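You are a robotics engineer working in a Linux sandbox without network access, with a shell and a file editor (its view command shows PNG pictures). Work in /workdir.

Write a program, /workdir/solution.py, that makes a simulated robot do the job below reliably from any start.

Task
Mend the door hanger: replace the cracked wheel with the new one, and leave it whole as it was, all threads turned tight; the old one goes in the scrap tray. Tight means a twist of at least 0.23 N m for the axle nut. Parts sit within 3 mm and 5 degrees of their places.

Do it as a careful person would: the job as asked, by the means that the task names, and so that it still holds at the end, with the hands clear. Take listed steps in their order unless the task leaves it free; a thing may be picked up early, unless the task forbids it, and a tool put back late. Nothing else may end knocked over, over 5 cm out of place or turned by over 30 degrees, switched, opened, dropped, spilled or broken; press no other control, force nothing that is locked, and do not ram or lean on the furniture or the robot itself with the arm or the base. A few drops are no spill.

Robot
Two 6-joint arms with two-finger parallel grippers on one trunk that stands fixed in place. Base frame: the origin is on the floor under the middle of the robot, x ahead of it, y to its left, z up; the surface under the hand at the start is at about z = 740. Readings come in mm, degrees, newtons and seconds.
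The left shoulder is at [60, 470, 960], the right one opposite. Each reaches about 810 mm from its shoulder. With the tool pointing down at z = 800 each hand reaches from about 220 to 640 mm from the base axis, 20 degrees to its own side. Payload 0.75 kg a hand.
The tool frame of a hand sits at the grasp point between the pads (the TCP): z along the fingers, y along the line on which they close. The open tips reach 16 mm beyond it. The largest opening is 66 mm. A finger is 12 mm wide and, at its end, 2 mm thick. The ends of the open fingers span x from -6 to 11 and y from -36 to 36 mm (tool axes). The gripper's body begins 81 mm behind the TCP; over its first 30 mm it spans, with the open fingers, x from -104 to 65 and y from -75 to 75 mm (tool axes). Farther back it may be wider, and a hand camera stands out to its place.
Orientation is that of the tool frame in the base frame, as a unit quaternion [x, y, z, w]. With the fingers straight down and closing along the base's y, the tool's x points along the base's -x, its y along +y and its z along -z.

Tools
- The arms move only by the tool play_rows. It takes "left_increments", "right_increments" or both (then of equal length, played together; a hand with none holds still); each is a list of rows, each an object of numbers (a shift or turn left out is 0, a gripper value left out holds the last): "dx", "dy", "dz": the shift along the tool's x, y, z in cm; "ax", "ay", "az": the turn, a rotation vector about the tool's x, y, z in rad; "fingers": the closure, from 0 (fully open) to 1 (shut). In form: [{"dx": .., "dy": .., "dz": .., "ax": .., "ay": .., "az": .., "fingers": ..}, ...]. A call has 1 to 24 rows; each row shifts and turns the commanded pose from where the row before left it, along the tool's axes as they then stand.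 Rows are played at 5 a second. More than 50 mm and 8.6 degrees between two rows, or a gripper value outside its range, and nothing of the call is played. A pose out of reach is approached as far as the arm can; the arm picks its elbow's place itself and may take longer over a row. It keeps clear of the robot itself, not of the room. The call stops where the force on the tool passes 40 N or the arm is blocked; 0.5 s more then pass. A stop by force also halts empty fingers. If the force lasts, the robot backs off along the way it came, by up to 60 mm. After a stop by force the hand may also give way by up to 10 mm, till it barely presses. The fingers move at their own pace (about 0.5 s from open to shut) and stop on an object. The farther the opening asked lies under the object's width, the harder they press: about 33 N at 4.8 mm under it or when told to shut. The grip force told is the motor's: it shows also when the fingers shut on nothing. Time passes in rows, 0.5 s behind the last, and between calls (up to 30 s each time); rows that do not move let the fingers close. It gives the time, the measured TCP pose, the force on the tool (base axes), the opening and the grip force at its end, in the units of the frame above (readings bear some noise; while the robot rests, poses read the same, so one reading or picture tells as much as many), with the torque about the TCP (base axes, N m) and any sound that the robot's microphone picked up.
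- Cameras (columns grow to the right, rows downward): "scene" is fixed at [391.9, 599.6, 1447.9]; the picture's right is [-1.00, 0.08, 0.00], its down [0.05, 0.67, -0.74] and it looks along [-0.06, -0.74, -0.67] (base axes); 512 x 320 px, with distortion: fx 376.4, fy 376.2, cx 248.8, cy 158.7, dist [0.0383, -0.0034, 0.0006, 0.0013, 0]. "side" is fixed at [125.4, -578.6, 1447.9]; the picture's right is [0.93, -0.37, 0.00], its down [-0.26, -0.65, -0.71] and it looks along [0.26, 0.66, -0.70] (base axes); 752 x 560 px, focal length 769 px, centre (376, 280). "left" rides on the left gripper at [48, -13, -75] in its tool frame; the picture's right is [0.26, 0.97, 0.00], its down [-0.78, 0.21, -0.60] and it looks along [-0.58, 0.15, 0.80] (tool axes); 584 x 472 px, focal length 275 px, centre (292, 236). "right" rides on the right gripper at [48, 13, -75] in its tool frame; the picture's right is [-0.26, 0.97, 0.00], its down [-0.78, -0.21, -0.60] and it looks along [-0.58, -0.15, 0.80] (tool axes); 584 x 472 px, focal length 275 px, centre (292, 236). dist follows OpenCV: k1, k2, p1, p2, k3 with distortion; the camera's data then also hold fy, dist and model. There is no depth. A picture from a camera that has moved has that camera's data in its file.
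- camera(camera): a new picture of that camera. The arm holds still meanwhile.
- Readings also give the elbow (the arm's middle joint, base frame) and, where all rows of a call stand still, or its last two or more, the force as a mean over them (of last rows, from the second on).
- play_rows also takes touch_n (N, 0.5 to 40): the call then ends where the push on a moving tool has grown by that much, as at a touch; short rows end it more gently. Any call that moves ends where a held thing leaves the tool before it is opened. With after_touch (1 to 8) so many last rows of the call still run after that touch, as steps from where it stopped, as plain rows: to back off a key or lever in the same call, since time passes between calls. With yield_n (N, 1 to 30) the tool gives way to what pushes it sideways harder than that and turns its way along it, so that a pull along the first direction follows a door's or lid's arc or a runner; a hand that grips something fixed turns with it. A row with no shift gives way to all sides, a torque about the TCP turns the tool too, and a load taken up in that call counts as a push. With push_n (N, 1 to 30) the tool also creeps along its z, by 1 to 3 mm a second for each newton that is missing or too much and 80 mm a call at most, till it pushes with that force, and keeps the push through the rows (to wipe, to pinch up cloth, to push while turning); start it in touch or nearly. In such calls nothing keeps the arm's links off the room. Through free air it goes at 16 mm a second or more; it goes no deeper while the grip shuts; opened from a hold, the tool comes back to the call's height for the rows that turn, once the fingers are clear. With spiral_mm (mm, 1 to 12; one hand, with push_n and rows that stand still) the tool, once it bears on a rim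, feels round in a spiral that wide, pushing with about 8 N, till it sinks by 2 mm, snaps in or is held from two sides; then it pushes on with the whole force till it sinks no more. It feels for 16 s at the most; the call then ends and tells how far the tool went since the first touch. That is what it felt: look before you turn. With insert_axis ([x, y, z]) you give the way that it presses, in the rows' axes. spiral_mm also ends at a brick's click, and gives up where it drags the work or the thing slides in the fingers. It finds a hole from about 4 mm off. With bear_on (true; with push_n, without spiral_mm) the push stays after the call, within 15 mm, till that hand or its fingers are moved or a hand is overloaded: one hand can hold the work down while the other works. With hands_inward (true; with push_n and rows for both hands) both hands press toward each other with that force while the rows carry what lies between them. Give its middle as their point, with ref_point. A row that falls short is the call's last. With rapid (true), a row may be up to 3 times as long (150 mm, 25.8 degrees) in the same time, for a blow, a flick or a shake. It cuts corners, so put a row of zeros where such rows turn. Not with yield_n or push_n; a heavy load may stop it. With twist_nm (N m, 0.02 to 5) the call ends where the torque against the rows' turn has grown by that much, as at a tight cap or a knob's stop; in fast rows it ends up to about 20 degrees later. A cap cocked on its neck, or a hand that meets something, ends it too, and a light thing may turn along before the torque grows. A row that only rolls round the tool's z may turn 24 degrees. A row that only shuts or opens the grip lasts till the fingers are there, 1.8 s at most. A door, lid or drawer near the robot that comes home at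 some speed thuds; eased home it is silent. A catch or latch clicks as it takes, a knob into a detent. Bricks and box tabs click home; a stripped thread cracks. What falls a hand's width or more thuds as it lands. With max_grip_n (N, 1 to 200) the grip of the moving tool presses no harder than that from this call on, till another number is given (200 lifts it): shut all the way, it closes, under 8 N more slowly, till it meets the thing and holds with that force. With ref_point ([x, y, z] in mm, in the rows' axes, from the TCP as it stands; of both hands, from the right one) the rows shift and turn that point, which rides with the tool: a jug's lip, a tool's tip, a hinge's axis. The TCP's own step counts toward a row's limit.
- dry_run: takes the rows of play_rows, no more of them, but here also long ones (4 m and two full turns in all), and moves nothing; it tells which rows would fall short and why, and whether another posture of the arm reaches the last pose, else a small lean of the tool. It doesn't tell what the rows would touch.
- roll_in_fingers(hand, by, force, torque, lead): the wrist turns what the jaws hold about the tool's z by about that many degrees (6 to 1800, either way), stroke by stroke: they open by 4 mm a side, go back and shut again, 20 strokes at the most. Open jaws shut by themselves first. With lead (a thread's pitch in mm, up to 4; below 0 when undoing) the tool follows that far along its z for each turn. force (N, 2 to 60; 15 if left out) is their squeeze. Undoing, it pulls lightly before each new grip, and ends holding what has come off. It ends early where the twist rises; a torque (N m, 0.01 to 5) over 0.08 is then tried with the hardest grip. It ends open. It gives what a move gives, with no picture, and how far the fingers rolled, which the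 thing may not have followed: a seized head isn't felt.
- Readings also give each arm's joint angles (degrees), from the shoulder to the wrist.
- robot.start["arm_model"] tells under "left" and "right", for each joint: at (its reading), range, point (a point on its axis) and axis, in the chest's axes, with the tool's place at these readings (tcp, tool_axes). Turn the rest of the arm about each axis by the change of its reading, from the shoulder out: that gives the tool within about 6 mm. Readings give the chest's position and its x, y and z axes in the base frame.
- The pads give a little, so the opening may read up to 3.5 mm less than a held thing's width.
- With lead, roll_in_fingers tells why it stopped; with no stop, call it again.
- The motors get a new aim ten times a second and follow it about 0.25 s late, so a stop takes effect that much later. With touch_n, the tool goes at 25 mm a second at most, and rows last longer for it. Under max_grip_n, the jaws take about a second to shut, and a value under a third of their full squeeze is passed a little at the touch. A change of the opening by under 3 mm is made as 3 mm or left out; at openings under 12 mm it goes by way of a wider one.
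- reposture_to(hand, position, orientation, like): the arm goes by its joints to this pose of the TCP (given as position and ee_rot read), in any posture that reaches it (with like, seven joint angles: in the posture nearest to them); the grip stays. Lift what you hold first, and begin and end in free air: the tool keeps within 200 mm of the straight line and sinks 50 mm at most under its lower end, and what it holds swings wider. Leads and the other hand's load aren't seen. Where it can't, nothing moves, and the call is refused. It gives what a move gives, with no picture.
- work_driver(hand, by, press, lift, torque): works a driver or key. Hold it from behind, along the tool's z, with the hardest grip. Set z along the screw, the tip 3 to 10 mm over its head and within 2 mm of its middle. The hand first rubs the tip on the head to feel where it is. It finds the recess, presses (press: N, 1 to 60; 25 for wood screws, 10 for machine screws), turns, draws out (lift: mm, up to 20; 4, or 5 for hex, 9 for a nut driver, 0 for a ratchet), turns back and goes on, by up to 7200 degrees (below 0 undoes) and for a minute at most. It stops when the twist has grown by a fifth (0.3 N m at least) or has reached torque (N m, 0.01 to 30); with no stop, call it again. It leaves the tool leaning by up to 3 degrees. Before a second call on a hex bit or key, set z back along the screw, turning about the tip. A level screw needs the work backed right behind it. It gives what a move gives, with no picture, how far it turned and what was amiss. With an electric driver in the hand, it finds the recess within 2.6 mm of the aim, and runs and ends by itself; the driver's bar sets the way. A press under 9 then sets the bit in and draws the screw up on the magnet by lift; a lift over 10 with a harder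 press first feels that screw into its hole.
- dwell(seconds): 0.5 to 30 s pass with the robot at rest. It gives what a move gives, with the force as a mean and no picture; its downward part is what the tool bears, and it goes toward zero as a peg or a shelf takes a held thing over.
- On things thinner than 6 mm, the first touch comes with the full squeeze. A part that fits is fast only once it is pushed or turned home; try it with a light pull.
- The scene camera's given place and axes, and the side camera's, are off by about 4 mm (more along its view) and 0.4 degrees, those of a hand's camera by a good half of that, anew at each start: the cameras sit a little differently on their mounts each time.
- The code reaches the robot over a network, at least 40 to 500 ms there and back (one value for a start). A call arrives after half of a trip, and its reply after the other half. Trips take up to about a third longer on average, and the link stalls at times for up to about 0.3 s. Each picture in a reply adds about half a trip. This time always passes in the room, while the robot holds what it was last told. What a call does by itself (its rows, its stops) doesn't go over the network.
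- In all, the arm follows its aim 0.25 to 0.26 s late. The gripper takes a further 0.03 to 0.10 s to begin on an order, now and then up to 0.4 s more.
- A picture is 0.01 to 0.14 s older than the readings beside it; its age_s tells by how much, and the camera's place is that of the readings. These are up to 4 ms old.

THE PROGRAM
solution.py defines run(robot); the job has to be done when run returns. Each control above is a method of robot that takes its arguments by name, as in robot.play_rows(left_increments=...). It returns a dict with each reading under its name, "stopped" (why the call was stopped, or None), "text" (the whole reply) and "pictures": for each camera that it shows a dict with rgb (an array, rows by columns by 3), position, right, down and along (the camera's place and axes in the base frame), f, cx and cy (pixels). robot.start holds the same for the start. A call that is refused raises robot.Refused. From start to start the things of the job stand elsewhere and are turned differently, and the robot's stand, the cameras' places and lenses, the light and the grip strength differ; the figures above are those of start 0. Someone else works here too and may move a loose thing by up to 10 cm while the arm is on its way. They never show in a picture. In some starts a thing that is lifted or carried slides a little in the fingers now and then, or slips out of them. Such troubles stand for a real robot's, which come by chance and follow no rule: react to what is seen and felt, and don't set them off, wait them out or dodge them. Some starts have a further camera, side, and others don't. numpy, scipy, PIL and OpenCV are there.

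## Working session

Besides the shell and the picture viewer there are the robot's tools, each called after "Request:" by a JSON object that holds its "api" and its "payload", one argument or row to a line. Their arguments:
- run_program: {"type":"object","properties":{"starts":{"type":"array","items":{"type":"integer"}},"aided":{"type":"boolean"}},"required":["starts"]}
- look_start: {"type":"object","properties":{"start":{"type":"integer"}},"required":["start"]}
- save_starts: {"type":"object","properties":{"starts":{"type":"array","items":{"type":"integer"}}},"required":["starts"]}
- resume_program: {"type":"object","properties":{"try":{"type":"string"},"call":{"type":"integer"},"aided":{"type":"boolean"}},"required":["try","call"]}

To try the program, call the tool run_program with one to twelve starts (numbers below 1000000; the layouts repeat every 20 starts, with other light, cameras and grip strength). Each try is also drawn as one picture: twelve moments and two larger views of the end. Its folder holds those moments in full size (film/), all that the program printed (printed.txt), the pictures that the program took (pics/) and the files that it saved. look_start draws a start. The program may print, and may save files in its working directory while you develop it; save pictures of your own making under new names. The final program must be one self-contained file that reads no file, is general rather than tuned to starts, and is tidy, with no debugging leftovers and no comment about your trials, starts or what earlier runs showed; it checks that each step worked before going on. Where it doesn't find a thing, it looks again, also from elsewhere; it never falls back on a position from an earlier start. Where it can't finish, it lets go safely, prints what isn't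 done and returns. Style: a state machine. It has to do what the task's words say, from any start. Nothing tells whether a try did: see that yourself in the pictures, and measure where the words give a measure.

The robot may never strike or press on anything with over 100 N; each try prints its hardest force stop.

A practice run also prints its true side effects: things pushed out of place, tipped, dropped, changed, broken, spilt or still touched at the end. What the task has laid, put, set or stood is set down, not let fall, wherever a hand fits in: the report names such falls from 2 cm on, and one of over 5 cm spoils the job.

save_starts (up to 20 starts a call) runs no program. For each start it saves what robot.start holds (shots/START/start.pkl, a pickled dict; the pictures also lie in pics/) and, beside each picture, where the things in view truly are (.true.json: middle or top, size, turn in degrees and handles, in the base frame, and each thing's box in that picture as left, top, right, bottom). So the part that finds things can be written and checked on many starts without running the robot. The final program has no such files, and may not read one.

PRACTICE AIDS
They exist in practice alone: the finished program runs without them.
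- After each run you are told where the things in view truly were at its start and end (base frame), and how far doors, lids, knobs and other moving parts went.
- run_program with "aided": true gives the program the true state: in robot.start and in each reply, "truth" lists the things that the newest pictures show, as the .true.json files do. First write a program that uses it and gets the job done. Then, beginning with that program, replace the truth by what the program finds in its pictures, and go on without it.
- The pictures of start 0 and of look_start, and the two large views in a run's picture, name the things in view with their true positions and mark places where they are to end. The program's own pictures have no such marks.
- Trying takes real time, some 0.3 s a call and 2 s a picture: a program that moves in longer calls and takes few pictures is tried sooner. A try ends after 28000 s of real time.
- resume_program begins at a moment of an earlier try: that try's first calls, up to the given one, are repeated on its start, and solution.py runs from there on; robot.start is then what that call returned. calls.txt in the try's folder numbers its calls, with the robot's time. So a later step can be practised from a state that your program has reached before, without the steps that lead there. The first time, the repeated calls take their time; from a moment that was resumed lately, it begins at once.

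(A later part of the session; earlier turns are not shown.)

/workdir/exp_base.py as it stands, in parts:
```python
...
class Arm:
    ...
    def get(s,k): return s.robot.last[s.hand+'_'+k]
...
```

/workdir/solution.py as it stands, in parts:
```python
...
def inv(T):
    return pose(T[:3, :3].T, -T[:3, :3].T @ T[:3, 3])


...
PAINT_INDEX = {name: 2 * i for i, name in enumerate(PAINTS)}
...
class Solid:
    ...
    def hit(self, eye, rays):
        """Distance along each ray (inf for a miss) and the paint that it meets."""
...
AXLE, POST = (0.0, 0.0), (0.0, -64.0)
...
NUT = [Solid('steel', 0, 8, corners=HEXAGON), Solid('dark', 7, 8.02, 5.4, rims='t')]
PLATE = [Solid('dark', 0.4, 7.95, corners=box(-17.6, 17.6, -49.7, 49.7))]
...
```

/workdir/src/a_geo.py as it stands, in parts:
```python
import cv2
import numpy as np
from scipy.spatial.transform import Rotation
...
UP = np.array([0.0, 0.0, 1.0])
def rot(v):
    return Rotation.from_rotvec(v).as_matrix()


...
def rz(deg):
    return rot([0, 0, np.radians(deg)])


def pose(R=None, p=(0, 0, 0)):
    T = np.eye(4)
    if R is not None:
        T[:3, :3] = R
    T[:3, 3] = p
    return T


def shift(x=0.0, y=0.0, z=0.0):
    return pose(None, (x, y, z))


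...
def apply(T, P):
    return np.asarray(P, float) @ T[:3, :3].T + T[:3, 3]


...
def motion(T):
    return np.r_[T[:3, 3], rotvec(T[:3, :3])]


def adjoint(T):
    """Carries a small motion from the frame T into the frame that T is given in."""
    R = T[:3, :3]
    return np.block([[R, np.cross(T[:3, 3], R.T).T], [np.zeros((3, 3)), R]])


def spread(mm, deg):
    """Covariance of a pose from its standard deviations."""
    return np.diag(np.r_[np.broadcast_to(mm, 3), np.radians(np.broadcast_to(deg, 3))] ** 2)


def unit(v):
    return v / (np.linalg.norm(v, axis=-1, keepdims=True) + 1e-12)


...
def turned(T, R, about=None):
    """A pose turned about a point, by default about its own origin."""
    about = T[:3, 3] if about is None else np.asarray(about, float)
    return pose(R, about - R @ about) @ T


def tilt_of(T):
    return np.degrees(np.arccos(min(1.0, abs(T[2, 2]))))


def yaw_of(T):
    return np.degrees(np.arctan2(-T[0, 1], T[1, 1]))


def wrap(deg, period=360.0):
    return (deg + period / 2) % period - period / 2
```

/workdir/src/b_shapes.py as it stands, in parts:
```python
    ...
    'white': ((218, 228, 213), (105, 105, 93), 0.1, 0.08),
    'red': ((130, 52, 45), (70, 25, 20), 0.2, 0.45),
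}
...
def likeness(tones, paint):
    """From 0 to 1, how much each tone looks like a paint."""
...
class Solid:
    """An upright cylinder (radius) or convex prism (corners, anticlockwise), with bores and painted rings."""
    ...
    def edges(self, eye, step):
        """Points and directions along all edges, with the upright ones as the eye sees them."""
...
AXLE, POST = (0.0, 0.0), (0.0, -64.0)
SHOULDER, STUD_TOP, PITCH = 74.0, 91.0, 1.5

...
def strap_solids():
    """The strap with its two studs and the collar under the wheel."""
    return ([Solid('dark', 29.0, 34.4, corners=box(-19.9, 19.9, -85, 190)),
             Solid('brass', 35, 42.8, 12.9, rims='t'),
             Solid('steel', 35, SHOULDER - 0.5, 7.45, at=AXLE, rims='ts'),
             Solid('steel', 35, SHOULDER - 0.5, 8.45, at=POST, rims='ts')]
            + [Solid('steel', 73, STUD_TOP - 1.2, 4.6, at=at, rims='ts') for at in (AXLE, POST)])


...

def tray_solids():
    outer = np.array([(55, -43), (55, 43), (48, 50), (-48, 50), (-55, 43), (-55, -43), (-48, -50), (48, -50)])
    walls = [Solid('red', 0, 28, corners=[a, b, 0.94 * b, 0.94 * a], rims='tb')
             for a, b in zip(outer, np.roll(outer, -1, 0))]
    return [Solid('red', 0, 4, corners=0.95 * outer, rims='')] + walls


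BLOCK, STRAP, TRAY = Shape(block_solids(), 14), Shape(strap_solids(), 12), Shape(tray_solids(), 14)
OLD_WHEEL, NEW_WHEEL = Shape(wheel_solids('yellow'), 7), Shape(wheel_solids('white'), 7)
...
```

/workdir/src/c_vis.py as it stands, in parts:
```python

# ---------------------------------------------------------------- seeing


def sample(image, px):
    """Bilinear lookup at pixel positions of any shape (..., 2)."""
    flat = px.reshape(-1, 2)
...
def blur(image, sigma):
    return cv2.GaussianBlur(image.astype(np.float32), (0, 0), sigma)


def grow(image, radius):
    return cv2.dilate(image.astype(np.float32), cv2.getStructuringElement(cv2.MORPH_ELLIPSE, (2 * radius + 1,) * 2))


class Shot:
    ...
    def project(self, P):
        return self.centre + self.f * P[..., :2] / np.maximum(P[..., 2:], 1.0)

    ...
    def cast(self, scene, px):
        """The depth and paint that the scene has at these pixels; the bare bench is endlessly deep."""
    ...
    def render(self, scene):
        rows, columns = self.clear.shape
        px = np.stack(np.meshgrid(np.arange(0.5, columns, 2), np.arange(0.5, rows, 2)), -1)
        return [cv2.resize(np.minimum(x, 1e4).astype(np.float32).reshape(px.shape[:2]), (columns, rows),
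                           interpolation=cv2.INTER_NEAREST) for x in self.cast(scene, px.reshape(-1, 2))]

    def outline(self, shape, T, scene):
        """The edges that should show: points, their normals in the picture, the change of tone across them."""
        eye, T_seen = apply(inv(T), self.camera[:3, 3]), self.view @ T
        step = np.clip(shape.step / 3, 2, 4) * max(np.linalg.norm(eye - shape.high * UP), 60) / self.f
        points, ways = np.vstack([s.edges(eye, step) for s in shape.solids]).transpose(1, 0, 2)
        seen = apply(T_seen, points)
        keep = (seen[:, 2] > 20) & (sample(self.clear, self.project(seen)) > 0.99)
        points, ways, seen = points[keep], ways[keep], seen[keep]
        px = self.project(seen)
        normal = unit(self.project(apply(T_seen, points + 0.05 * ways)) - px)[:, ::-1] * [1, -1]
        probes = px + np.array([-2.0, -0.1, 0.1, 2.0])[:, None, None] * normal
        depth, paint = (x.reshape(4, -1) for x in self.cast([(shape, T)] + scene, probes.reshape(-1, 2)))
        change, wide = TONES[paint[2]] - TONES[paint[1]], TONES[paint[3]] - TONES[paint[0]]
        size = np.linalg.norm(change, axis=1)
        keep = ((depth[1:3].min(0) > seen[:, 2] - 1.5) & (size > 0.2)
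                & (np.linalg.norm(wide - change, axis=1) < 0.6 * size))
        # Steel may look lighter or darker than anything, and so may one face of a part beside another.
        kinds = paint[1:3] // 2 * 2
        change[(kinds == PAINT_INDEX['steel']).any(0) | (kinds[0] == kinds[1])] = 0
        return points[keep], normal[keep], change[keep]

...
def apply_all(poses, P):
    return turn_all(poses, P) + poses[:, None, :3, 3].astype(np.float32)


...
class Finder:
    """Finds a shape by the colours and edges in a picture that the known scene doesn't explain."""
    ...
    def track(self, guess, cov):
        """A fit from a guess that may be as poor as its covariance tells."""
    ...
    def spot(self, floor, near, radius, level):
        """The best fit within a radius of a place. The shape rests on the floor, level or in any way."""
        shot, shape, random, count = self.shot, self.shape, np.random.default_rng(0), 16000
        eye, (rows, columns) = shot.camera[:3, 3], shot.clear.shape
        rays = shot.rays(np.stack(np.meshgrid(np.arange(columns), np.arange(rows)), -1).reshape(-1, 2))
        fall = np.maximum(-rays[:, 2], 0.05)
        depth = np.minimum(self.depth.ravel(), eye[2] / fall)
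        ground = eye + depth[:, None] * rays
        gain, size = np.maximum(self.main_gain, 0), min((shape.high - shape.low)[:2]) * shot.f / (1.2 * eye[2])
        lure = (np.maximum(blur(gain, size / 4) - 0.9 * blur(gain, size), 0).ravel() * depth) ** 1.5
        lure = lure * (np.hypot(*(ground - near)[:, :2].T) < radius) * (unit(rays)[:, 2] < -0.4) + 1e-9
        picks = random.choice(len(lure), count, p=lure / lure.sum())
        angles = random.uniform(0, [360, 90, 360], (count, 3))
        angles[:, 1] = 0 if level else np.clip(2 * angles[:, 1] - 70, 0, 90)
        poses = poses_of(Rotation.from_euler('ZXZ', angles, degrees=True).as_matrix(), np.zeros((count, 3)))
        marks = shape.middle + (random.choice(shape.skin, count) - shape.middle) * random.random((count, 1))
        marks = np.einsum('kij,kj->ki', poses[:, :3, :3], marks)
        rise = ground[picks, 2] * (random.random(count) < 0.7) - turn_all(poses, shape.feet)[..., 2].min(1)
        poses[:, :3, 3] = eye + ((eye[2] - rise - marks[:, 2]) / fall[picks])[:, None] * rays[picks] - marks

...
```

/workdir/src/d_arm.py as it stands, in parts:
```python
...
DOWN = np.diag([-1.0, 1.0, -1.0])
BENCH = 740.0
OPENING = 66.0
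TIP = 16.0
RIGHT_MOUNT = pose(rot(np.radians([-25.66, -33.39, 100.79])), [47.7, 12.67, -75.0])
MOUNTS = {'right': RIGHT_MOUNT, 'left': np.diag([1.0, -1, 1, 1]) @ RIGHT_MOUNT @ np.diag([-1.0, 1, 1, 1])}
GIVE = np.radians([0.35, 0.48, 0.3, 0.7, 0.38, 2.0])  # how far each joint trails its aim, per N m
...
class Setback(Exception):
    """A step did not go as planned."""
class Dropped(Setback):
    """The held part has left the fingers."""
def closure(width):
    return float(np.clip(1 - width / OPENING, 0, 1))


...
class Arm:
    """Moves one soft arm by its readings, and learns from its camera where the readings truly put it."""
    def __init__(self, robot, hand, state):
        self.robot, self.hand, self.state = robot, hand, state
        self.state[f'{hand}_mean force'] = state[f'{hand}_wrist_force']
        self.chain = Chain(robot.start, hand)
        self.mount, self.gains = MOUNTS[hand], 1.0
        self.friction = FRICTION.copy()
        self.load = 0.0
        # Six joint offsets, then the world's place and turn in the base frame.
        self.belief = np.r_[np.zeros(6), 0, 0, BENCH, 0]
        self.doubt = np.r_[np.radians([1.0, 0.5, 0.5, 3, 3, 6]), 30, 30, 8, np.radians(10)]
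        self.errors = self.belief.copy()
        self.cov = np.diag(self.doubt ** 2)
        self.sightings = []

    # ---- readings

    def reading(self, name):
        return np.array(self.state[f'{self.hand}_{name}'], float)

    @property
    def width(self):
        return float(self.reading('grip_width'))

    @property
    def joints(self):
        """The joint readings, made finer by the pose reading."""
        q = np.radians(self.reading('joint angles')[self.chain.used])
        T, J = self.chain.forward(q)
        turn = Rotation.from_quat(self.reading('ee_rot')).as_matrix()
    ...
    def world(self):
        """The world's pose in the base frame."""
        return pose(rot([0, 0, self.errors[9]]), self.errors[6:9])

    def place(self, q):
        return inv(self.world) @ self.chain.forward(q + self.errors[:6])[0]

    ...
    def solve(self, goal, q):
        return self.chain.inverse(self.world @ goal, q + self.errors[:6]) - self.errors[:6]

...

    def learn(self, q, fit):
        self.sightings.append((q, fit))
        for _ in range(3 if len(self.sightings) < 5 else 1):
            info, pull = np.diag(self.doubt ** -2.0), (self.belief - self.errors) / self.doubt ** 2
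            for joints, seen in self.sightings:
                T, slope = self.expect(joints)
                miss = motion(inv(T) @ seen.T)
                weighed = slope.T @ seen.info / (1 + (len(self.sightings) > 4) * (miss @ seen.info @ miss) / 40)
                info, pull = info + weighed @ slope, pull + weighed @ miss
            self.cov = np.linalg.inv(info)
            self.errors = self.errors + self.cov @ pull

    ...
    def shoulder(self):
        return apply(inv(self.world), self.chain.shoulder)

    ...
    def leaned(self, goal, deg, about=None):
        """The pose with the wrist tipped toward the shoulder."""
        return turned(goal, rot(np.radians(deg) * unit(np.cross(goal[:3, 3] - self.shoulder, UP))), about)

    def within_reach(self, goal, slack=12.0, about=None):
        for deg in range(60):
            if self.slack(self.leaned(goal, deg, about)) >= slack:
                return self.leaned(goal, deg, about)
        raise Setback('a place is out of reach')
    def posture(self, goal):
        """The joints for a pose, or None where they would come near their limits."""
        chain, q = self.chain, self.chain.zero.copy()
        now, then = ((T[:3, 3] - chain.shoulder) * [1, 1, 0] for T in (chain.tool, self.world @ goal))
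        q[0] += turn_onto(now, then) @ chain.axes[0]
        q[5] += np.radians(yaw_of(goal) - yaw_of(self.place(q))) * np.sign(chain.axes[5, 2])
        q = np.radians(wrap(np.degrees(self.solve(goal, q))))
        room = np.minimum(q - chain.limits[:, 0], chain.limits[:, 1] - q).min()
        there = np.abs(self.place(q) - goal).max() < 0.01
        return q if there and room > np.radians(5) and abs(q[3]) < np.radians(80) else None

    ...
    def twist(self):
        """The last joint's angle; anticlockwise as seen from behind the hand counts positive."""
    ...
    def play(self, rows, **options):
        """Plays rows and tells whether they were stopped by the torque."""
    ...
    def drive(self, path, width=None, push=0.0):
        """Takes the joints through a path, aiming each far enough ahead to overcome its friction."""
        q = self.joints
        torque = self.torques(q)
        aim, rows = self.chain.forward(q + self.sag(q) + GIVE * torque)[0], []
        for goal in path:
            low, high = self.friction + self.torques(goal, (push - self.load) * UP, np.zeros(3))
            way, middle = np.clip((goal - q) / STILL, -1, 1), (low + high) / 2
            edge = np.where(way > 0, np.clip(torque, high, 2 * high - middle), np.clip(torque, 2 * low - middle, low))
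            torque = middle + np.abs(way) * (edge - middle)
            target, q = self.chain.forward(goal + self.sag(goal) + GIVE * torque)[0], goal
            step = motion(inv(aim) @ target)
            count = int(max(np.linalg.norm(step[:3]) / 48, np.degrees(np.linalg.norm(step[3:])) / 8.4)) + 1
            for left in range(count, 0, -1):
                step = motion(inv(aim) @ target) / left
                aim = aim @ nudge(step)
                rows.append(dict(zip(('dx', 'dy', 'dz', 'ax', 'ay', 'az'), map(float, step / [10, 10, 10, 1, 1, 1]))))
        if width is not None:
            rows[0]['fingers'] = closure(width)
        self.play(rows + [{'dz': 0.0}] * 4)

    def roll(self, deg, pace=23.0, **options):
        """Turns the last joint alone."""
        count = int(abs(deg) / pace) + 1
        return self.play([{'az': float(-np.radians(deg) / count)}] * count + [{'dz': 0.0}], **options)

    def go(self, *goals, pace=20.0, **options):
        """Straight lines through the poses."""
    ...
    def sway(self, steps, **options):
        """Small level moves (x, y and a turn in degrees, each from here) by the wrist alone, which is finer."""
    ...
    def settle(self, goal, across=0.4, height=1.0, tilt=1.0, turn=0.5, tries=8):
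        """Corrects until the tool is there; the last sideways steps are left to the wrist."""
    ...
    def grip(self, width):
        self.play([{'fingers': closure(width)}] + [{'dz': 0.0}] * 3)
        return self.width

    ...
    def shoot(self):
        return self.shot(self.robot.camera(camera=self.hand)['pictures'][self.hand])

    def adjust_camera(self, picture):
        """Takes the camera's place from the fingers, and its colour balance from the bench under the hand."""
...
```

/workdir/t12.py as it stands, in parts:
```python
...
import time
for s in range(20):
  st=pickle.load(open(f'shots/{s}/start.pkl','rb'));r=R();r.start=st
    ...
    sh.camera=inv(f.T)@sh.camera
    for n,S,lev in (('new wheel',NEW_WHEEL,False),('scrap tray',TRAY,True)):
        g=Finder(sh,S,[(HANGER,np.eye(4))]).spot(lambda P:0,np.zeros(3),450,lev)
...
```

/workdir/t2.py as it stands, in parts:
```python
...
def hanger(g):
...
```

View /workdir/v/m.png

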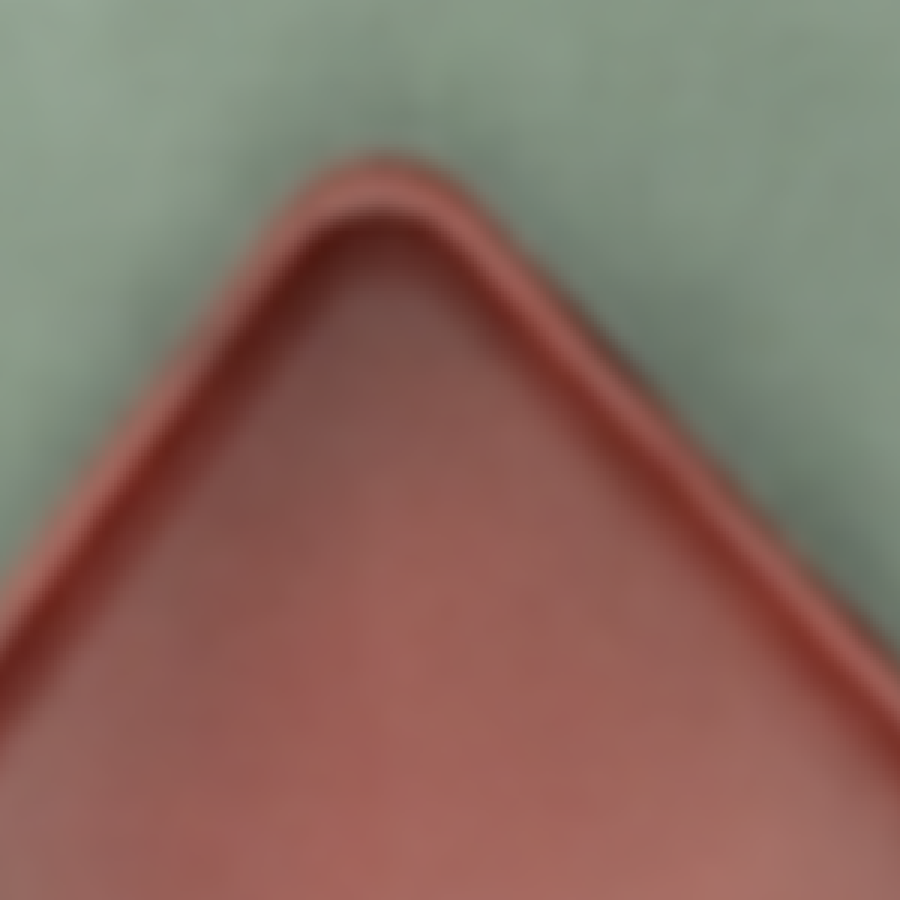

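```bash
cd /workdir && cat >> t13.py <<'E'
T=g.T;shape=TRAY;self=sh
eye, T_seen = apply(inv(T), self.camera[:3, 3]), self.view @ T
points, ways = np.vstack([s.edges(eye, 5) for s in shape.solids]).transpose(1, 0, 2)
seen = apply(T_seen, points);px=self.project(seen)
normal = unit(self.project(apply(T_seen, points + 0.05 * ways)) - px)[:, ::-1] * [1, -1]
probes = px + np.array([-2.0, -0.1, 0.1, 2.0])[:, None, None] * normal
depth, paint = (x.reshape(4, -1) for x in self.cast([(shape, T)], probes.reshape(-1, 2)))
print(np.abs(T[:3,:3]@T[:3,:3].T-np.eye(3)).max(),np.abs(sh.camera[:3,:3]@sh.camera[:3,:3].T-np.eye(3)).max())
for i in np.flatnonzero((points[:,1]<-49.9)&(points[:,2]>1))[:5]: print(points[i],seen[i],sample(self.clear,px[i]),depth[:,i],paint[:,i])
E
python3 t13.py
```

```text
75
[18  0  0  0  4 16 17 20]
7.771561172376096e-16 6.661338147750939e-16
[-44.08 -50.    28.  ] [  74.3  -148.63  335.09] 1.0 [   inf 337.53 335.14 336.04] [ 0 15 14 14]
[-39.18 -50.    28.  ] [  70.66 -151.32  333.21] 1.0 [   inf 335.62 333.25 334.15] [ 0 15 14 14]
[-34.29 -50.    28.  ] [  67.03 -154.01  331.33] 1.0 [   inf 333.71 331.37 332.26] [ 0 15 14 14]
[-29.39 -50.    28.  ] [  63.4  -156.71  329.44] 1.0 [   inf 331.8  329.49 330.37] [ 0 15 14 14]
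[-24.49 -50.    28.  ] [  59.76 -159.4   327.56] 1.0 [   inf 329.89 327.61 328.47] [ 0 15 14 14]
```

```bash
cd /workdir && python3 - <<'E'
s=open('src/c_vis.py').read()
s=s.replace("depth[1:3].min(0) > seen[:, 2] - 1.5","depth[1:3].max(0) > seen[:, 2] - 1.0")
s=s.replace('''        lure = lure * (np.hypot(*(ground - near)[:, :2].T) < radius) * (unit(rays)[:, 2] < -0.4) + 1e-9
''','''        within = (np.hypot(*(ground - near)[:, :2].T) < radius) & (unit(rays)[:, 2] < -0.4) & (floor(ground) < OFF_BENCH)
        lure = lure * within + 1e-9
''')
s=s.replace('''# ---------------------------------------------------------------- seeing

''','''# ---------------------------------------------------------------- seeing

OFF_BENCH = 500.0  # the floor's height where nothing can lie

''')
open('src/c_vis.py','w').write(s)
s=open('src/b_shapes.py').read()
a=s.index("def tray_solids");b=s.index("BLOCK, STRAP, TRAY")
s=s[:a]+'''def tray_solids():
    outer = np.array([(54, -42), (54, 42), (47, 49), (-47, 49), (-54, 42), (-54, -42), (-47, -49), (47, -49)])
    walls = [Solid('red', 12, 27, corners=[a, b, 0.93 * b, 0.93 * a], rims='t')
             for a, b in zip(outer, np.roll(outer, -1, 0))]
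    return [Solid('red', 0, TRAY_FLOOR, corners=0.97 * outer, rims='b')] + walls


'''+s[b:]
s=s.replace("SHOULDER, STUD_TOP, PITCH = 74.0, 91.0, 1.5","SHOULDER, STUD_TOP, PITCH, TRAY_FLOOR = 74.0, 91.0, 1.5, 4.0")
s=s.replace("((130, 52, 45), (70, 25, 20), 0.2, 0.45)","((160, 75, 66), (75, 25, 20), 0.2, 0.45)")
open('src/b_shapes.py','w').write(s)
E
sed -i "s/(('new wheel',NEW_WHEEL,False),('scrap tray',TRAY,True))/(('scrap tray',TRAY,True),)/; s/range(20)/range(0,20,2)/" t12.py; python3 t12.py
```

```text
 0 right 1.8s  0.46 0.96  18  | 0.45 0.68   6 z -4 t 2
 0  left 1.7s  0.27 1.00  20  | 0.77 0.51   2 z -5 t 2
 2 right 1.7s  0.33 0.95  24  | 0.22 0.79   4 z -3 t 4
 2  left 1.8s  0.37 0.88  23  | 0.74 0.66   5 z-11 t 0
 4 right 1.8s  0.61 0.92  12  | 0.16 1.00   2 z -3 t 4
 4  left 1.7s  0.34 1.00  15  | 0.78 0.57   2 z -4 t 2
 6 right 1.9s  0.57 0.92  13  | 0.11 0.15 676 z  0 t 7
 6  left 1.8s  0.37 0.99  24  | 0.72 0.63   1 z -1 t 4
 8 right 1.8s  0.54 0.95  24  | 0.77 0.71   3 z  1 t 5
 8  left 1.7s  0.22 1.00   4  | 0.69 0.54   1 z -4 t 3
10 right 1.7s  0.59 0.95   5  | 0.29 0.80   5 z  4 t 3
10  left 1.8s  0.28 1.00  27  | 0.63 0.67   0 z -7 t 4
12 right 1.7s  0.23 0.96  30  | 0.37 0.68   1 z  5 t 3
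12  left 1.6s  0.23 0.89  10  | 0.67 0.64   2 z -4 t 0
14 right 1.7s  0.43 0.93  15  | 0.11 0.33 765 z  0 t 8
14  left 1.8s  0.30 1.00  10  | 0.68 0.60   3 z  3 t 3
16 right 1.7s  0.41 0.94  10  | 0.57 0.70   2 z  0 t 3
16  left 1.7s  0.22 0.97  11  | 0.69 0.65   2 z-10 t 0
18 right 1.9s  0.45 0.96  14  | -0.08 0.28 367 z  4 t 9
18  left 1.8s  0.22 0.88  16  | 0.72 0.58   4 z  7 t 3
```

```bash
cd /workdir && cat > src/e_bench.py <<'E'


# ---------------------------------------------------------------- the bench and the parts

CELL, EXTENT = 2.0, 520.0
CELLS = np.stack(np.meshgrid(*[np.arange(-EXTENT, EXTENT, CELL)] * 2, 0.0), -1)[:, :, 0]
# A finger's section at four places: z, its span in x, and its inner and outer face counted from half the opening.
FINGER = np.array([(-72, -30, 27, 8.5, 27), (-45, -23, 23, 6, 25), (-22, -15, 16, 3.8, 18.5), (16, -1.3, 8.4, 0, 2.1)])
PAD = 3.3  # the middle of the fingertips along the tool's x


def hand_points(opening):
    """Points on those sides of a hand that could meet something."""
    slabs = [((-24, 24, 3), (-78, 78, 11), -74), ((30, 68, 3), (-24, 24, 4), -72), ((-112, -30, 6), (-26, 26, 4), -95),
             ((-45, 45, 3), (-45, 45, 3), -150), ((-45, 45, 3), (-45, 45, 3), -200)]
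    for z in (16, 12, 7, 1, -6, -14, -22, -33, -45, -60):
        x0, x1, inner, outer = (np.interp(z, FINGER[:, 0], column) for column in FINGER.T[1:])
        slabs += [((x0, x1, 4), (side * (opening / 2 + inner), side * (opening / 2 + outer), 2), z) for side in (1, -1)]
    return np.vstack([np.stack(np.meshgrid(np.linspace(*x), np.linspace(*y), z), -1).reshape(-1, 3) for x, y, z in slabs])


def under(chart, P):
    return sample(chart, (P[..., :2] + EXTENT) / CELL)


def distance_to(mask):
    return CELL * cv2.distanceTransform((~mask).astype(np.uint8), cv2.DIST_L2, 5).clip(0, EXTENT)


def heights_of(scene):
    heights = np.zeros(CELLS.shape[:2], np.float32)
    for shape, T in scene:
        middle = apply(T, shape.middle)
        near = cv2.inRange(CELLS[..., :2], middle[:2] - shape.radius, middle[:2] + shape.radius) > 0
        eye = np.r_[middle[:2], 1e5]
        rays = unit(CELLS[near] - eye)
        heights[near] = np.maximum(heights[near], eye[2] + shape.hit(apply(inv(T), eye), rays @ T[:3, :3])[0] * rays[:, 2])
    return heights


def note_bare(bare, shot, scene):
    """Enters in the chart where a picture shows the bench bare and where it doesn't."""
    P = apply(shot.view, CELLS)
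    px = shot.project(P)
    shows = sample(shot.clear * (grow(shot.render(scene)[1], 2) == 0), px) > 0.99
    shows &= (P[..., 2] > 20) & (np.linalg.norm(P, axis=2) < 2 * shot.camera[2, 3])
    looks_bare = sample(likeness(blur(shot.tones, 1), PAINT_INDEX['table']), px) > 0.4
    bare[shows] = np.where(looks_bare, 1, 0.75 * bare)[shows]


class Terrain:
    """What a hand must keep off: the known scene, and all of the bench that hasn't been seen bare."""

    def __init__(self, bare, scene, left_out, ahead):
        heights = heights_of(scene)
        depth = distance_to((bare > 0.5) | (grow(heights + heights_of(left_out), 2) > 0))
        unknown = distance_to(depth > 5) < 6
        # Unknown things are taken to be low, but beyond the block they may rise steeply.
        tallest = 45 + 2 * np.maximum(CELLS @ ahead - (BLOCK.hull @ ahead).max(), 0)
        feared = np.maximum(heights, unknown * np.minimum(20 + 2 * depth, tallest))
        self.solid, self.feared, self.wide = grow(heights, 1), grow(feared, 2), grow(feared, 7)
        self.room = distance_to(feared > 0)
        self.floors = np.where(distance_to(depth > 50) < 50, np.float32(OFF_BENCH), heights)

    def floor(self, P):
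        return under(self.floors, P)

    def costs(self, arm, poses, opening, rise=0.0):
        """How awkward each pose of a hand is, for reach, lean and closeness; endless where it can't be taken."""
        slack = np.minimum(arm.slack(poses), arm.slack(shift(z=rise) @ poses))
        lean = np.degrees(np.arccos(np.clip(-poses[:, 2, 2], -1, 1)))
        costs = np.maximum(40 - slack, 0) / 25 + (lean / 22) ** 2 + 0.1 * (1 - poses[:, :3, 0] @ arm.at[:3, 0])
        able = (slack > 6) & (slack < 400) & (lean < 55)
        if able.any():
            P = apply_all(poses[able], hand_points(opening))
            solid, feared = ((under(chart, P) - P[..., 2]).max(1) for chart in (self.solid, self.feared))
            costs[able] += np.where(solid > -0.3, np.inf, 0.15 * np.maximum(feared, 0))
        return np.where(able, costs, np.inf)


def cheapest(arm, poses, costs, sweep=0.0):
    """The cost and the pose of the best choice that the joints allow, also when turned by the sweep."""
    for i in np.argsort(costs)[:min(40, np.isfinite(costs).sum())]:
        ends = [arm.posture(turned(poses[i], rz(deg))) for deg in {0.0, sweep}]
        if all(q is not None for q in ends) and abs(ends[0][5] - ends[-1][5]) < np.pi:
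            return costs[i], poses[i]
    return np.inf, None


def upright(T):
    """The same pose of a part with its upper face as z; both faces of each part are alike."""
    return T if T[2, 2] >= 0 else T @ pose(DOWN)


class Part:
    """A loose thing and what is believed of it. It looks the same after each turn by its step, in degrees."""

    def __init__(self, name, shape, seat=None, step=15, width=0.0, weight=0.1):
        self.name, self.shape, self.seat, self.width, self.weight = name, shape, seat, width, weight
        self.turns = np.array([pose(rz(deg)) for deg in range(0, 360, step)])
        self.half, self.opening = shape.high[2], min(width + 11, OPENING)
        self.T, self.cov = np.eye(4), np.eye(6)
        self.lost, self.tight = True, False

    def expect(self, T, mm, deg):
        self.T, self.cov, self.lost = T, spread(mm, deg), False

    def grips(self):
        """Kinds of grip across the rim, each with its cost and the hand's poses in the part's frame."""
        across = pose(rz(90 * (self.shape is PLATE)))
        for lean in (0, 8, -8, 16, -16, 25, -25, 35, -35, 45, -45):
            for shallow in (0, 1.5, 3):
                for aside in (0, 22, -22) if self.shape is PLATE else (0,):
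                    hand = (across @ shift(x=aside) @ pose(rot([0, np.radians(lean), 0]) @ DOWN)
                            @ shift(-PAD, 0, self.half - 1.5 - shallow - TIP))
                    yield 2 * shallow / self.half + abs(aside) / 12, self.turns @ hand
E
cat > src/f_job.py <<'E'


# ---------------------------------------------------------------- the job

TIGHT = 0.3  # N m; a margin over what the task asks
STROKE_END = 168.0
FIRST_TURN = -100.0
HOVER = 45.0


class Workshop:
    """What is known of the bench, and how to look at it and get about over it."""

    def __init__(self, robot):
        readings = dict(robot.start)
        self.robot, self.arms = robot, [Arm(robot, hand, readings) for hand in MOUNTS]
        self.arm, self.out = self.arms[0], list(self.arms)
        self.bare, self.strap, self.fresh = np.zeros(CELLS.shape[:2], np.float32), np.eye(4), []
        self.old = Part('the cracked wheel', OLD_WHEEL, shift(*AXLE, 54), 15, 55.0, 0.7)
        self.new = Part('the new wheel', NEW_WHEEL, shift(*AXLE, 54), 15, 55.0, 0.7)
        self.collar = Part('the collar', COLLAR, shift(*AXLE, 69), 15, 24.8, 0.2)
        self.plate = Part('the cheek plate', PLATE, shift(0, -32, 78), 180, 35.5, 1.5)
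        self.nuts = [Part(name, NUT, shift(*at, 86), 60, 16.3)
                     for name, at in (('the axle nut', AXLE), ("the post's nut", POST))]
        self.tray = Part('the scrap tray', TRAY)
        self.parts = [self.old, self.new, self.collar, self.plate, *self.nuts]
        self.held, self.hold = None, np.eye(4)
        for part in self.parts:
            if part is not self.new:
                part.expect(part.seat, (1, 1, 0.5), (1, 1, 20 if part in self.nuts else 2))

    # ---- what is believed

    def scene(self, *left_out):
        return [(BLOCK, np.eye(4)), (STRAP, self.strap)] + [
            (part.shape, part.T) for part in self.parts + [self.tray] if not part.lost and part not in left_out]

    def terrain(self, part=None):
        left_out = [(part.shape, part.T)] if part and part is not self.held else []
        return Terrain(self.bare, self.scene(part, self.held), left_out, self.arm.world[0, :3])

    def off_seat(self, part):
        """How far a part is beside its place and above it."""
        off = (inv(self.strap @ part.seat) @ part.T)[:3, 3]
        return np.hypot(*off[:2]), off[2]

    def seated(self, part):
        return not part.lost and np.hypot(*self.off_seat(part)) < 3 and tilt_of(part.T) < 5

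    def threaded(self, part):
        beside, above = self.off_seat(part)
        return part in self.nuts and beside < 2.5 and above < 11 and tilt_of(part.T) < 10

    def on_bench(self, part):
        return part.T[2, 3] < part.half + 3 and tilt_of(part.T) < 10

    def scrapped(self):
        P = apply(inv(self.tray.T) @ self.old.T, OLD_WHEEL.hull)
        return not (self.old.lost or self.tray.lost) and (np.abs(P) < TRAY.high + [0, 0, 5]).all()

    # ---- looking

    def look(self):
        """Takes a picture and learns from it where the arm, the strap and the bare bench are."""
        arm = self.arm
        if self.held:
            self.held.T = arm.at @ self.hold
        shot, scene, begin = arm.shoot(), self.scene(), None
        if not arm.sightings:
            found = spot_hanger(shot, HANGER.middle, 220)
            if found.share < 0.8:
                return shot
            arm.move_world(found.T)
            shot.camera, begin = arm.at @ arm.mount, arm.at @ arm.mount @ shot.view @ found.T
        slope = arm.expect(arm.joints)[1]
        cov = slope @ arm.cov @ slope.T + spread(1, 0.4)
        if 0 < len(arm.sightings) < 4:
            begin = Finder(shot, HANGER, []).track(np.eye(4), cov).T
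        found = fit(shot, BLOCK, scene[1:], np.eye(4), cov, begin=begin)
        if found.share > 0.7:
            arm.learn(shot.view @ found.T, found.info)
            shot.camera = arm.at @ arm.mount
            self.refit_strap(shot)
        note_bare(self.bare, shot, self.scene())
        self.fresh.append(shot)
        return shot

    def refit_strap(self, shot):
        """The strap lies loosely on its pins, and what is on its studs shifts with it."""
        scene = self.scene()
        found = fit(shot, STRAP, scene[:1] + scene[2:], self.strap, spread((0.7, 0.5, 0.01), (0.01, 0.01, 0.3)))
        if found.share > 0.6 and np.linalg.norm(shot.camera[:3, 3]) < 300:
            for part in self.parts:
                if part is not self.held and self.off_seat(part)[0] < 3:
                    part.T = found.T @ inv(self.strap) @ part.T
            self.strap = found.T

    def refit(self, part, shot):
        """Finds a part about where it is believed, or else counts it as lost."""
        finder = Finder(shot, part.shape, self.scene(part))
        for cov in (part.cov, 2 * part.cov + spread(3, 6)):
            found = finder.track(part.T, cov)
            part.lost = found.share < (0.4 if part is self.tray else 0.65) or found.merit < 0.15
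            if not part.lost:
                part.T, part.cov = found.T, np.linalg.inv(np.linalg.inv(cov) + found.info) + spread((1, 1, 0.3), (0.5, 0.5, 2))
                break
        return not part.lost

    def view(self, target, distance, yaw=None, arms=None):
        """Takes a picture of a place, with the best placed hand pointing at it."""
        terrain, choices = self.terrain(), []
        for arm in arms or self.arms:
            yaws, leans = (x.ravel() for x in np.meshgrid(np.arange(0, 360, 20), np.arange(0, 55, 6)))
            poses = np.array([arm.leaned(pose(rz(deg) @ DOWN, target), lean) for deg, lean in zip(yaws, leans)])
            poses = poses @ shift(z=-distance)
            costs = terrain.costs(arm, poses, OPENING) + 2 * (arm is not self.arm)
            choices.append((*cheapest(arm, poses, costs + (0 if yaw is None else np.abs(wrap(yaws - yaw)) / 30)), arm))
        _, goal, arm = min(choices, key=lambda choice: choice[0])
        if goal is None:
            return None
        self.travel(arm, goal)
        return self.look()

    # ---- getting about

    def travel(self, arm, goal):
        """Takes a hand to a pose, or to above it, high enough to clear everything; the other hand makes way."""
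        for other in self.arms:
            if other is not arm:
                self.retire(other)
        self.out = [arm]
        self.fly(arm, goal)

    def retire(self, arm):
        if arm in self.out:
            self.fly(arm, inv(arm.world) @ pose(DOWN, arm.chain.shoulder * [1, 0.8, 0] + [240, 0, BENCH + 310]))
            self.out.remove(arm)

    def fly(self, arm, goal):
        self.arm, begin = arm, arm.joints
        ends = (arm.posture(arm.within_reach(turned(goal, rz(deg)))) for deg in (0, 15, -15, 30, -30))
        end = next((q for q in ends if q is not None), None)
        if end is None:
            raise Setback('the arm has no posture for a place')
        path = np.linspace(begin, end, int(np.abs(np.degrees(end - begin) / [3, 3, 4, 7, 7, 7]).max()) + 2)
        poses = np.array([arm.place(q) for q in path])
        heights = poses[:, 2, 3].copy()
        if self.bare.any():
            points = np.vstack([hand_points(arm.width),
                                apply(self.hold, self.held.shape.feet) if self.held else hand_points(OPENING)])
            P = apply_all(poses, points)
            heights += np.maximum((np.maximum(under(self.terrain().wide, P), 10) + 15 - P[..., 2]).max(1), 0)
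        heights = np.minimum(np.maximum.accumulate(heights), np.maximum.accumulate(heights[::-1])[::-1])
        if heights[0] > poses[0, 2, 3] + 5:
            arm.rise(heights[0] - poses[0, 2, 3])
        arm.drive([arm.solve(arm.within_reach(shift(z=z - T[2, 3]) @ T), q) for q, T, z in zip(path, poses, heights)][1:],
                  width=None if self.held else OPENING)


def spot_hanger(shot, near, radius):
    return Finder(shot, HANGER, []).spot(lambda P: 0, near, radius, level=True)


class Job(Workshop):
    """The state machine: each state does one step and names the next."""

    def __init__(self, robot):
        super().__init__(robot)
        self.part, self.target, self.goal, self.helper = None, None, None, None
        self.surveyed, self.rounds, self.setbacks = False, 0, 0

    # ---- planning

    def places(self, part, target, terrain, arm):
        """The poses that a part may end in at a target, with their costs."""
        if target == 'seat':
            places, costs = [self.strap @ part.seat @ shift(z=(STUD_TOP - 82) * (part in self.nuts))], [0.0]
        elif target == 'tray':
            places, costs = [shift(*self.tray.T[:2, 3], TRAY_FLOOR + part.half)], [0.0]
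        else:
            places, costs = self.free_places(part, terrain, arm)
        poses = (np.reshape(places, (-1, 1, 4, 4)) @ part.turns).reshape(-1, 4, 4)
        costs = np.repeat(costs, len(part.turns))
        return poses, costs + (part is self.plate) * (poses[:, 1, 1] < -0.5)

    def free_places(self, part, terrain, arm):
        """Bare places near the hanger that the hands can work at."""
        size = part.shape.high[0]
        cost = np.linalg.norm(CELLS - [0, -32, 0], axis=2) / 80 + np.maximum(part.shape.radius + 35 - terrain.room, 0) / 12
        cost += np.maximum(CELLS @ arm.world[0, :3] - 20, 0) / 20
        for user in {arm, self.helper or arm}:
            cost += np.maximum(np.linalg.norm((CELLS - user.shoulder)[..., :2], axis=2) - 550, 0) / 20
        cost[terrain.room < size + 10] = np.inf
        places, costs = [], []
        while len(places) < 8 and np.isfinite(cost).any():
            cell = np.unravel_index(cost.argmin(), cost.shape)
            for deg in (0, 45, 90, 135) if part is self.plate else (0,):
                T = pose(rz(deg), CELLS[cell] + part.half * UP)
                room = under(terrain.room, apply(T, part.shape.feet)).min()
                if room > 8:
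                    places.append(T)
                    costs.append(cost[cell] + 10 / room + 0.2 * (deg > 0))
            cost[np.linalg.norm(CELLS - CELLS[cell], axis=2) < 20] = np.inf
        return places, np.array(costs) - min(costs, default=0)

    def placing(self, arm, hold, places, terrain):
        """The cost and the hand's pose for the best way to bring a held part to one of its places."""
        part, on_stud = self.part, self.target == 'seat'
        poses = places[0] @ inv(hold)
        sweep = FIRST_TURN * (on_stud and part in self.nuts)
        rise = max(15, on_stud * (STUD_TOP + 6 + part.half - part.seat[2, 3]))
        costs = np.mean([terrain.costs(arm, places[0] @ pose(rz(deg)) @ inv(hold), part.opening, rise)
                         for deg in {0.0, sweep}], 0)
        return cheapest(arm, poses, costs + places[1], sweep)

    def best_grasp(self, arms, onward=True):
        """The cost, arm and pose of the best grasp that takes the part from where it lies to its target."""
        part, best = self.part, (np.inf, None, None)
        terrain, frames = self.terrain(part), [upright(part.T)]
        if tilt_of(part.T) > 60:
            frames.append(frames[0] @ pose(DOWN))
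        for arm in arms:
            places = self.places(part, self.target, terrain, arm)
            for T in frames:
                for extra, hands in part.grips():
                    extra += 0.8 * (arm is not self.arm)
                    costs = terrain.costs(arm, T @ hands, part.opening, self.lift_of(part)) + extra
                    cost, grasp = cheapest(arm, T @ hands, np.where(costs < best[0], costs, np.inf))
                    if grasp is not None:
                        cost += self.placing(arm, inv(grasp) @ T, places, terrain)[0]
                        best = min(best, (cost, arm, grasp), key=lambda choice: choice[0])
        return best

    def lift_of(self, part):
        """How far a part must rise to be free."""
        return max(15, (STUD_TOP + 6 + part.half - part.T[2, 3]) * (self.off_seat(part)[0] < 10))

    def plan(self, wanted):
        """Chooses between going straight to the wanted target and a stop on the bench; gives the arm and grasp."""
        part, self.target = self.part, wanted
        end = self.tray.T if wanted == 'tray' else self.strap @ part.seat
        self.helper = min(self.arms, key=lambda arm: np.linalg.norm(end[:3, 3] - arm.shoulder))
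        best = self.best_grasp(self.arms)
        if best[0] > 4 and wanted != 'bench':
            self.target = 'bench'
            other = self.best_grasp(self.arms)
            best, self.target = (other, 'bench') if other[0] + 4 < best[0] else (best, wanted)
        if best[1] is None:
            raise Setback(f'there is no way to grip {part.name}')
        return best[1:]

    # ---- states

    def survey(self):
        """Finds the hanger and looks at it from all sides, which shows each arm where it truly is."""
        for arm in self.arms:
            arm.adjust_camera(self.robot.camera(camera=arm.hand)['pictures'][arm.hand])
        for found in self.hanger_sightings():
            if found.share > 0.85 and found.merit > 0.2:
                break
        else:
            raise Setback('the hanger is not to be seen')
        for arm in self.arms:
            arm.move_world(found.T)
        for arm in sorted(self.arms, key=lambda arm: -np.linalg.norm(arm.shoulder)):
            target = min((np.array([0.0, y, 60]) for y in range(-30, 171, 20)),
                         key=lambda P: max(np.hypot(*(P - arm.shoulder)[:2]), 640))
            for yaw in (180, 90, 0, -90, 135, 45, -45):
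                if len(arm.sightings) < 4:
                    self.view(target, 130 - 12 * len(arm.sightings), yaw, [arm])
            if len(arm.sightings) < 4:
                raise Setback(f'the {arm.hand} camera does not make out the hanger')
        self.surveyed = True
        return 'choose'

    def hanger_sightings(self):
        """Looks for the hanger from where the hands are, and then from along the bench."""
        for arm in self.arms:
            arm.forget()
            yield spot_hanger(arm.shoot(), arm.at[:3, 3], 600)
        for y, arm in product((180, 40, 330), self.arms):
            self.travel(arm, pose(DOWN, (310, np.copysign(y, arm.shoulder[1]), 330)))
            yield spot_hanger(arm.shoot(), arm.at[:3, 3], 600)

    def choose(self):
        """Picks the next part to deal with, from how things lie now."""
        self.rounds += 1
        if self.rounds > 70:
            return 'give_up'
        self.part = next((part for part in self.parts + [self.tray] if part.lost), None)
        if self.part:
            return 'search'
        order = [self.new, self.collar, self.plate, *self.nuts]
        done = list(takewhile(lambda part: self.seated(part) and (part.tight or part not in self.nuts), order))
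        due = order[len(done):len(done) + 1]
        if self.plate in done:
            done += [nut for nut in self.nuts if self.threaded(nut)]
        astray = [part for part in self.parts if part not in done and not self.on_bench(part)
                  and not (part is self.old and self.scrapped())]
        waiting = sorted(astray, key=lambda part: -part.T[2, 3]) + [self.old] * (not self.scrapped()) + due
        if not waiting:
            return 'inspect'
        self.part = waiting[0]
        ready = self.part in due and all(part is self.part for part in astray)
        self.target = 'tray' if self.part is self.old else 'seat' if ready else 'bench'
        if self.threaded(self.part):
            return 'screw' if ready else 'unscrew'
        return 'pick'

    def search(self):
        """Looks for a lost part, first near where it was and then farther out, and checks a find from close by."""
        part = self.part
        near, radius = part.T[:3, 3] * [1, 1, 0], 450 if part in (self.tray, self.new, self.old) else 260
        rings = [(0, 0)] * 4 + [(reach, deg) for reach in (140, 280) for deg in range(0, 360, 45)]
        views = (self.view(near + rz(deg) @ [reach, 0, 0] + 40 * UP, 110 + reach / 4, 180 + 90 * i)
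                 for i, (reach, deg) in enumerate(rings))
        for shot in filter(None, chain(self.fresh[::-1], views)):
            finder = Finder(shot, part.shape, self.scene())
            found = finder.spot(self.terrain().floor, near, radius, level=part is self.tray)
            if found.share + found.merit > (1.0 if part is self.tray else 1.2):
                part.expect(found.T, 3, 6)
                closer = self.view(found.T[:3, 3], 60 + part.shape.radius)
                if self.refit(part, closer or shot):
                    return 'choose'
        self.fresh = []
        raise Setback(f'{part.name} is not to be seen')

    def pick(self):
        """Looks at the part from just above, grips it and lifts it clear."""
        part, wanted = self.part, self.target
        arm, grasp = self.plan(wanted)
        for _ in range(3):
            self.travel(arm, shift(z=HOVER) @ grasp)
            if not self.refit(part, self.look()):
                return 'choose'
            arm, grasp = self.plan(wanted)
            if arm is self.arm and np.linalg.norm(arm.miss(grasp)[[0, 1, 5]]) < 25:
                break
        else:
            raise Setback(f'{part.name} does not stay where it is seen')
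        self.fresh = []
        way_in = unit(UP - grasp[2, 1] * grasp[:3, 1])
        arm.go(shift(z=arm.at[2, 3] - grasp[2, 3]) @ grasp, width=part.opening)
        arm.go(shift(*way_in * (2 * part.half + 4)) @ grasp)
        arm.go(grasp, pace=10)
        self.close_on(part, grasp)
        self.take_up(part)
        arm.rise(self.lift_of(part) + 4, pace=8)
        return 'carry'

    def close_on(self, part, grasp):
        if np.linalg.norm(self.arm.settle(grasp, across=0.7, turn=2, tries=6)[:3]) > 3:
            raise Setback(f'the fingers do not get down to {part.name}')
        if abs(self.arm.grip(0) - part.width - 0.5) > 3.5:
            raise Setback(f'the fingers did not close on {part.name}')

    def take_up(self, part):
        self.held, self.arm.load = part, part.weight
        self.hold = inv(self.arm.at) @ part.T
        self.hold = self.hold if self.hold[2, 2] < 0 else self.hold @ pose(DOWN)
        self.hold[1, 3] = 0

    def carry(self):
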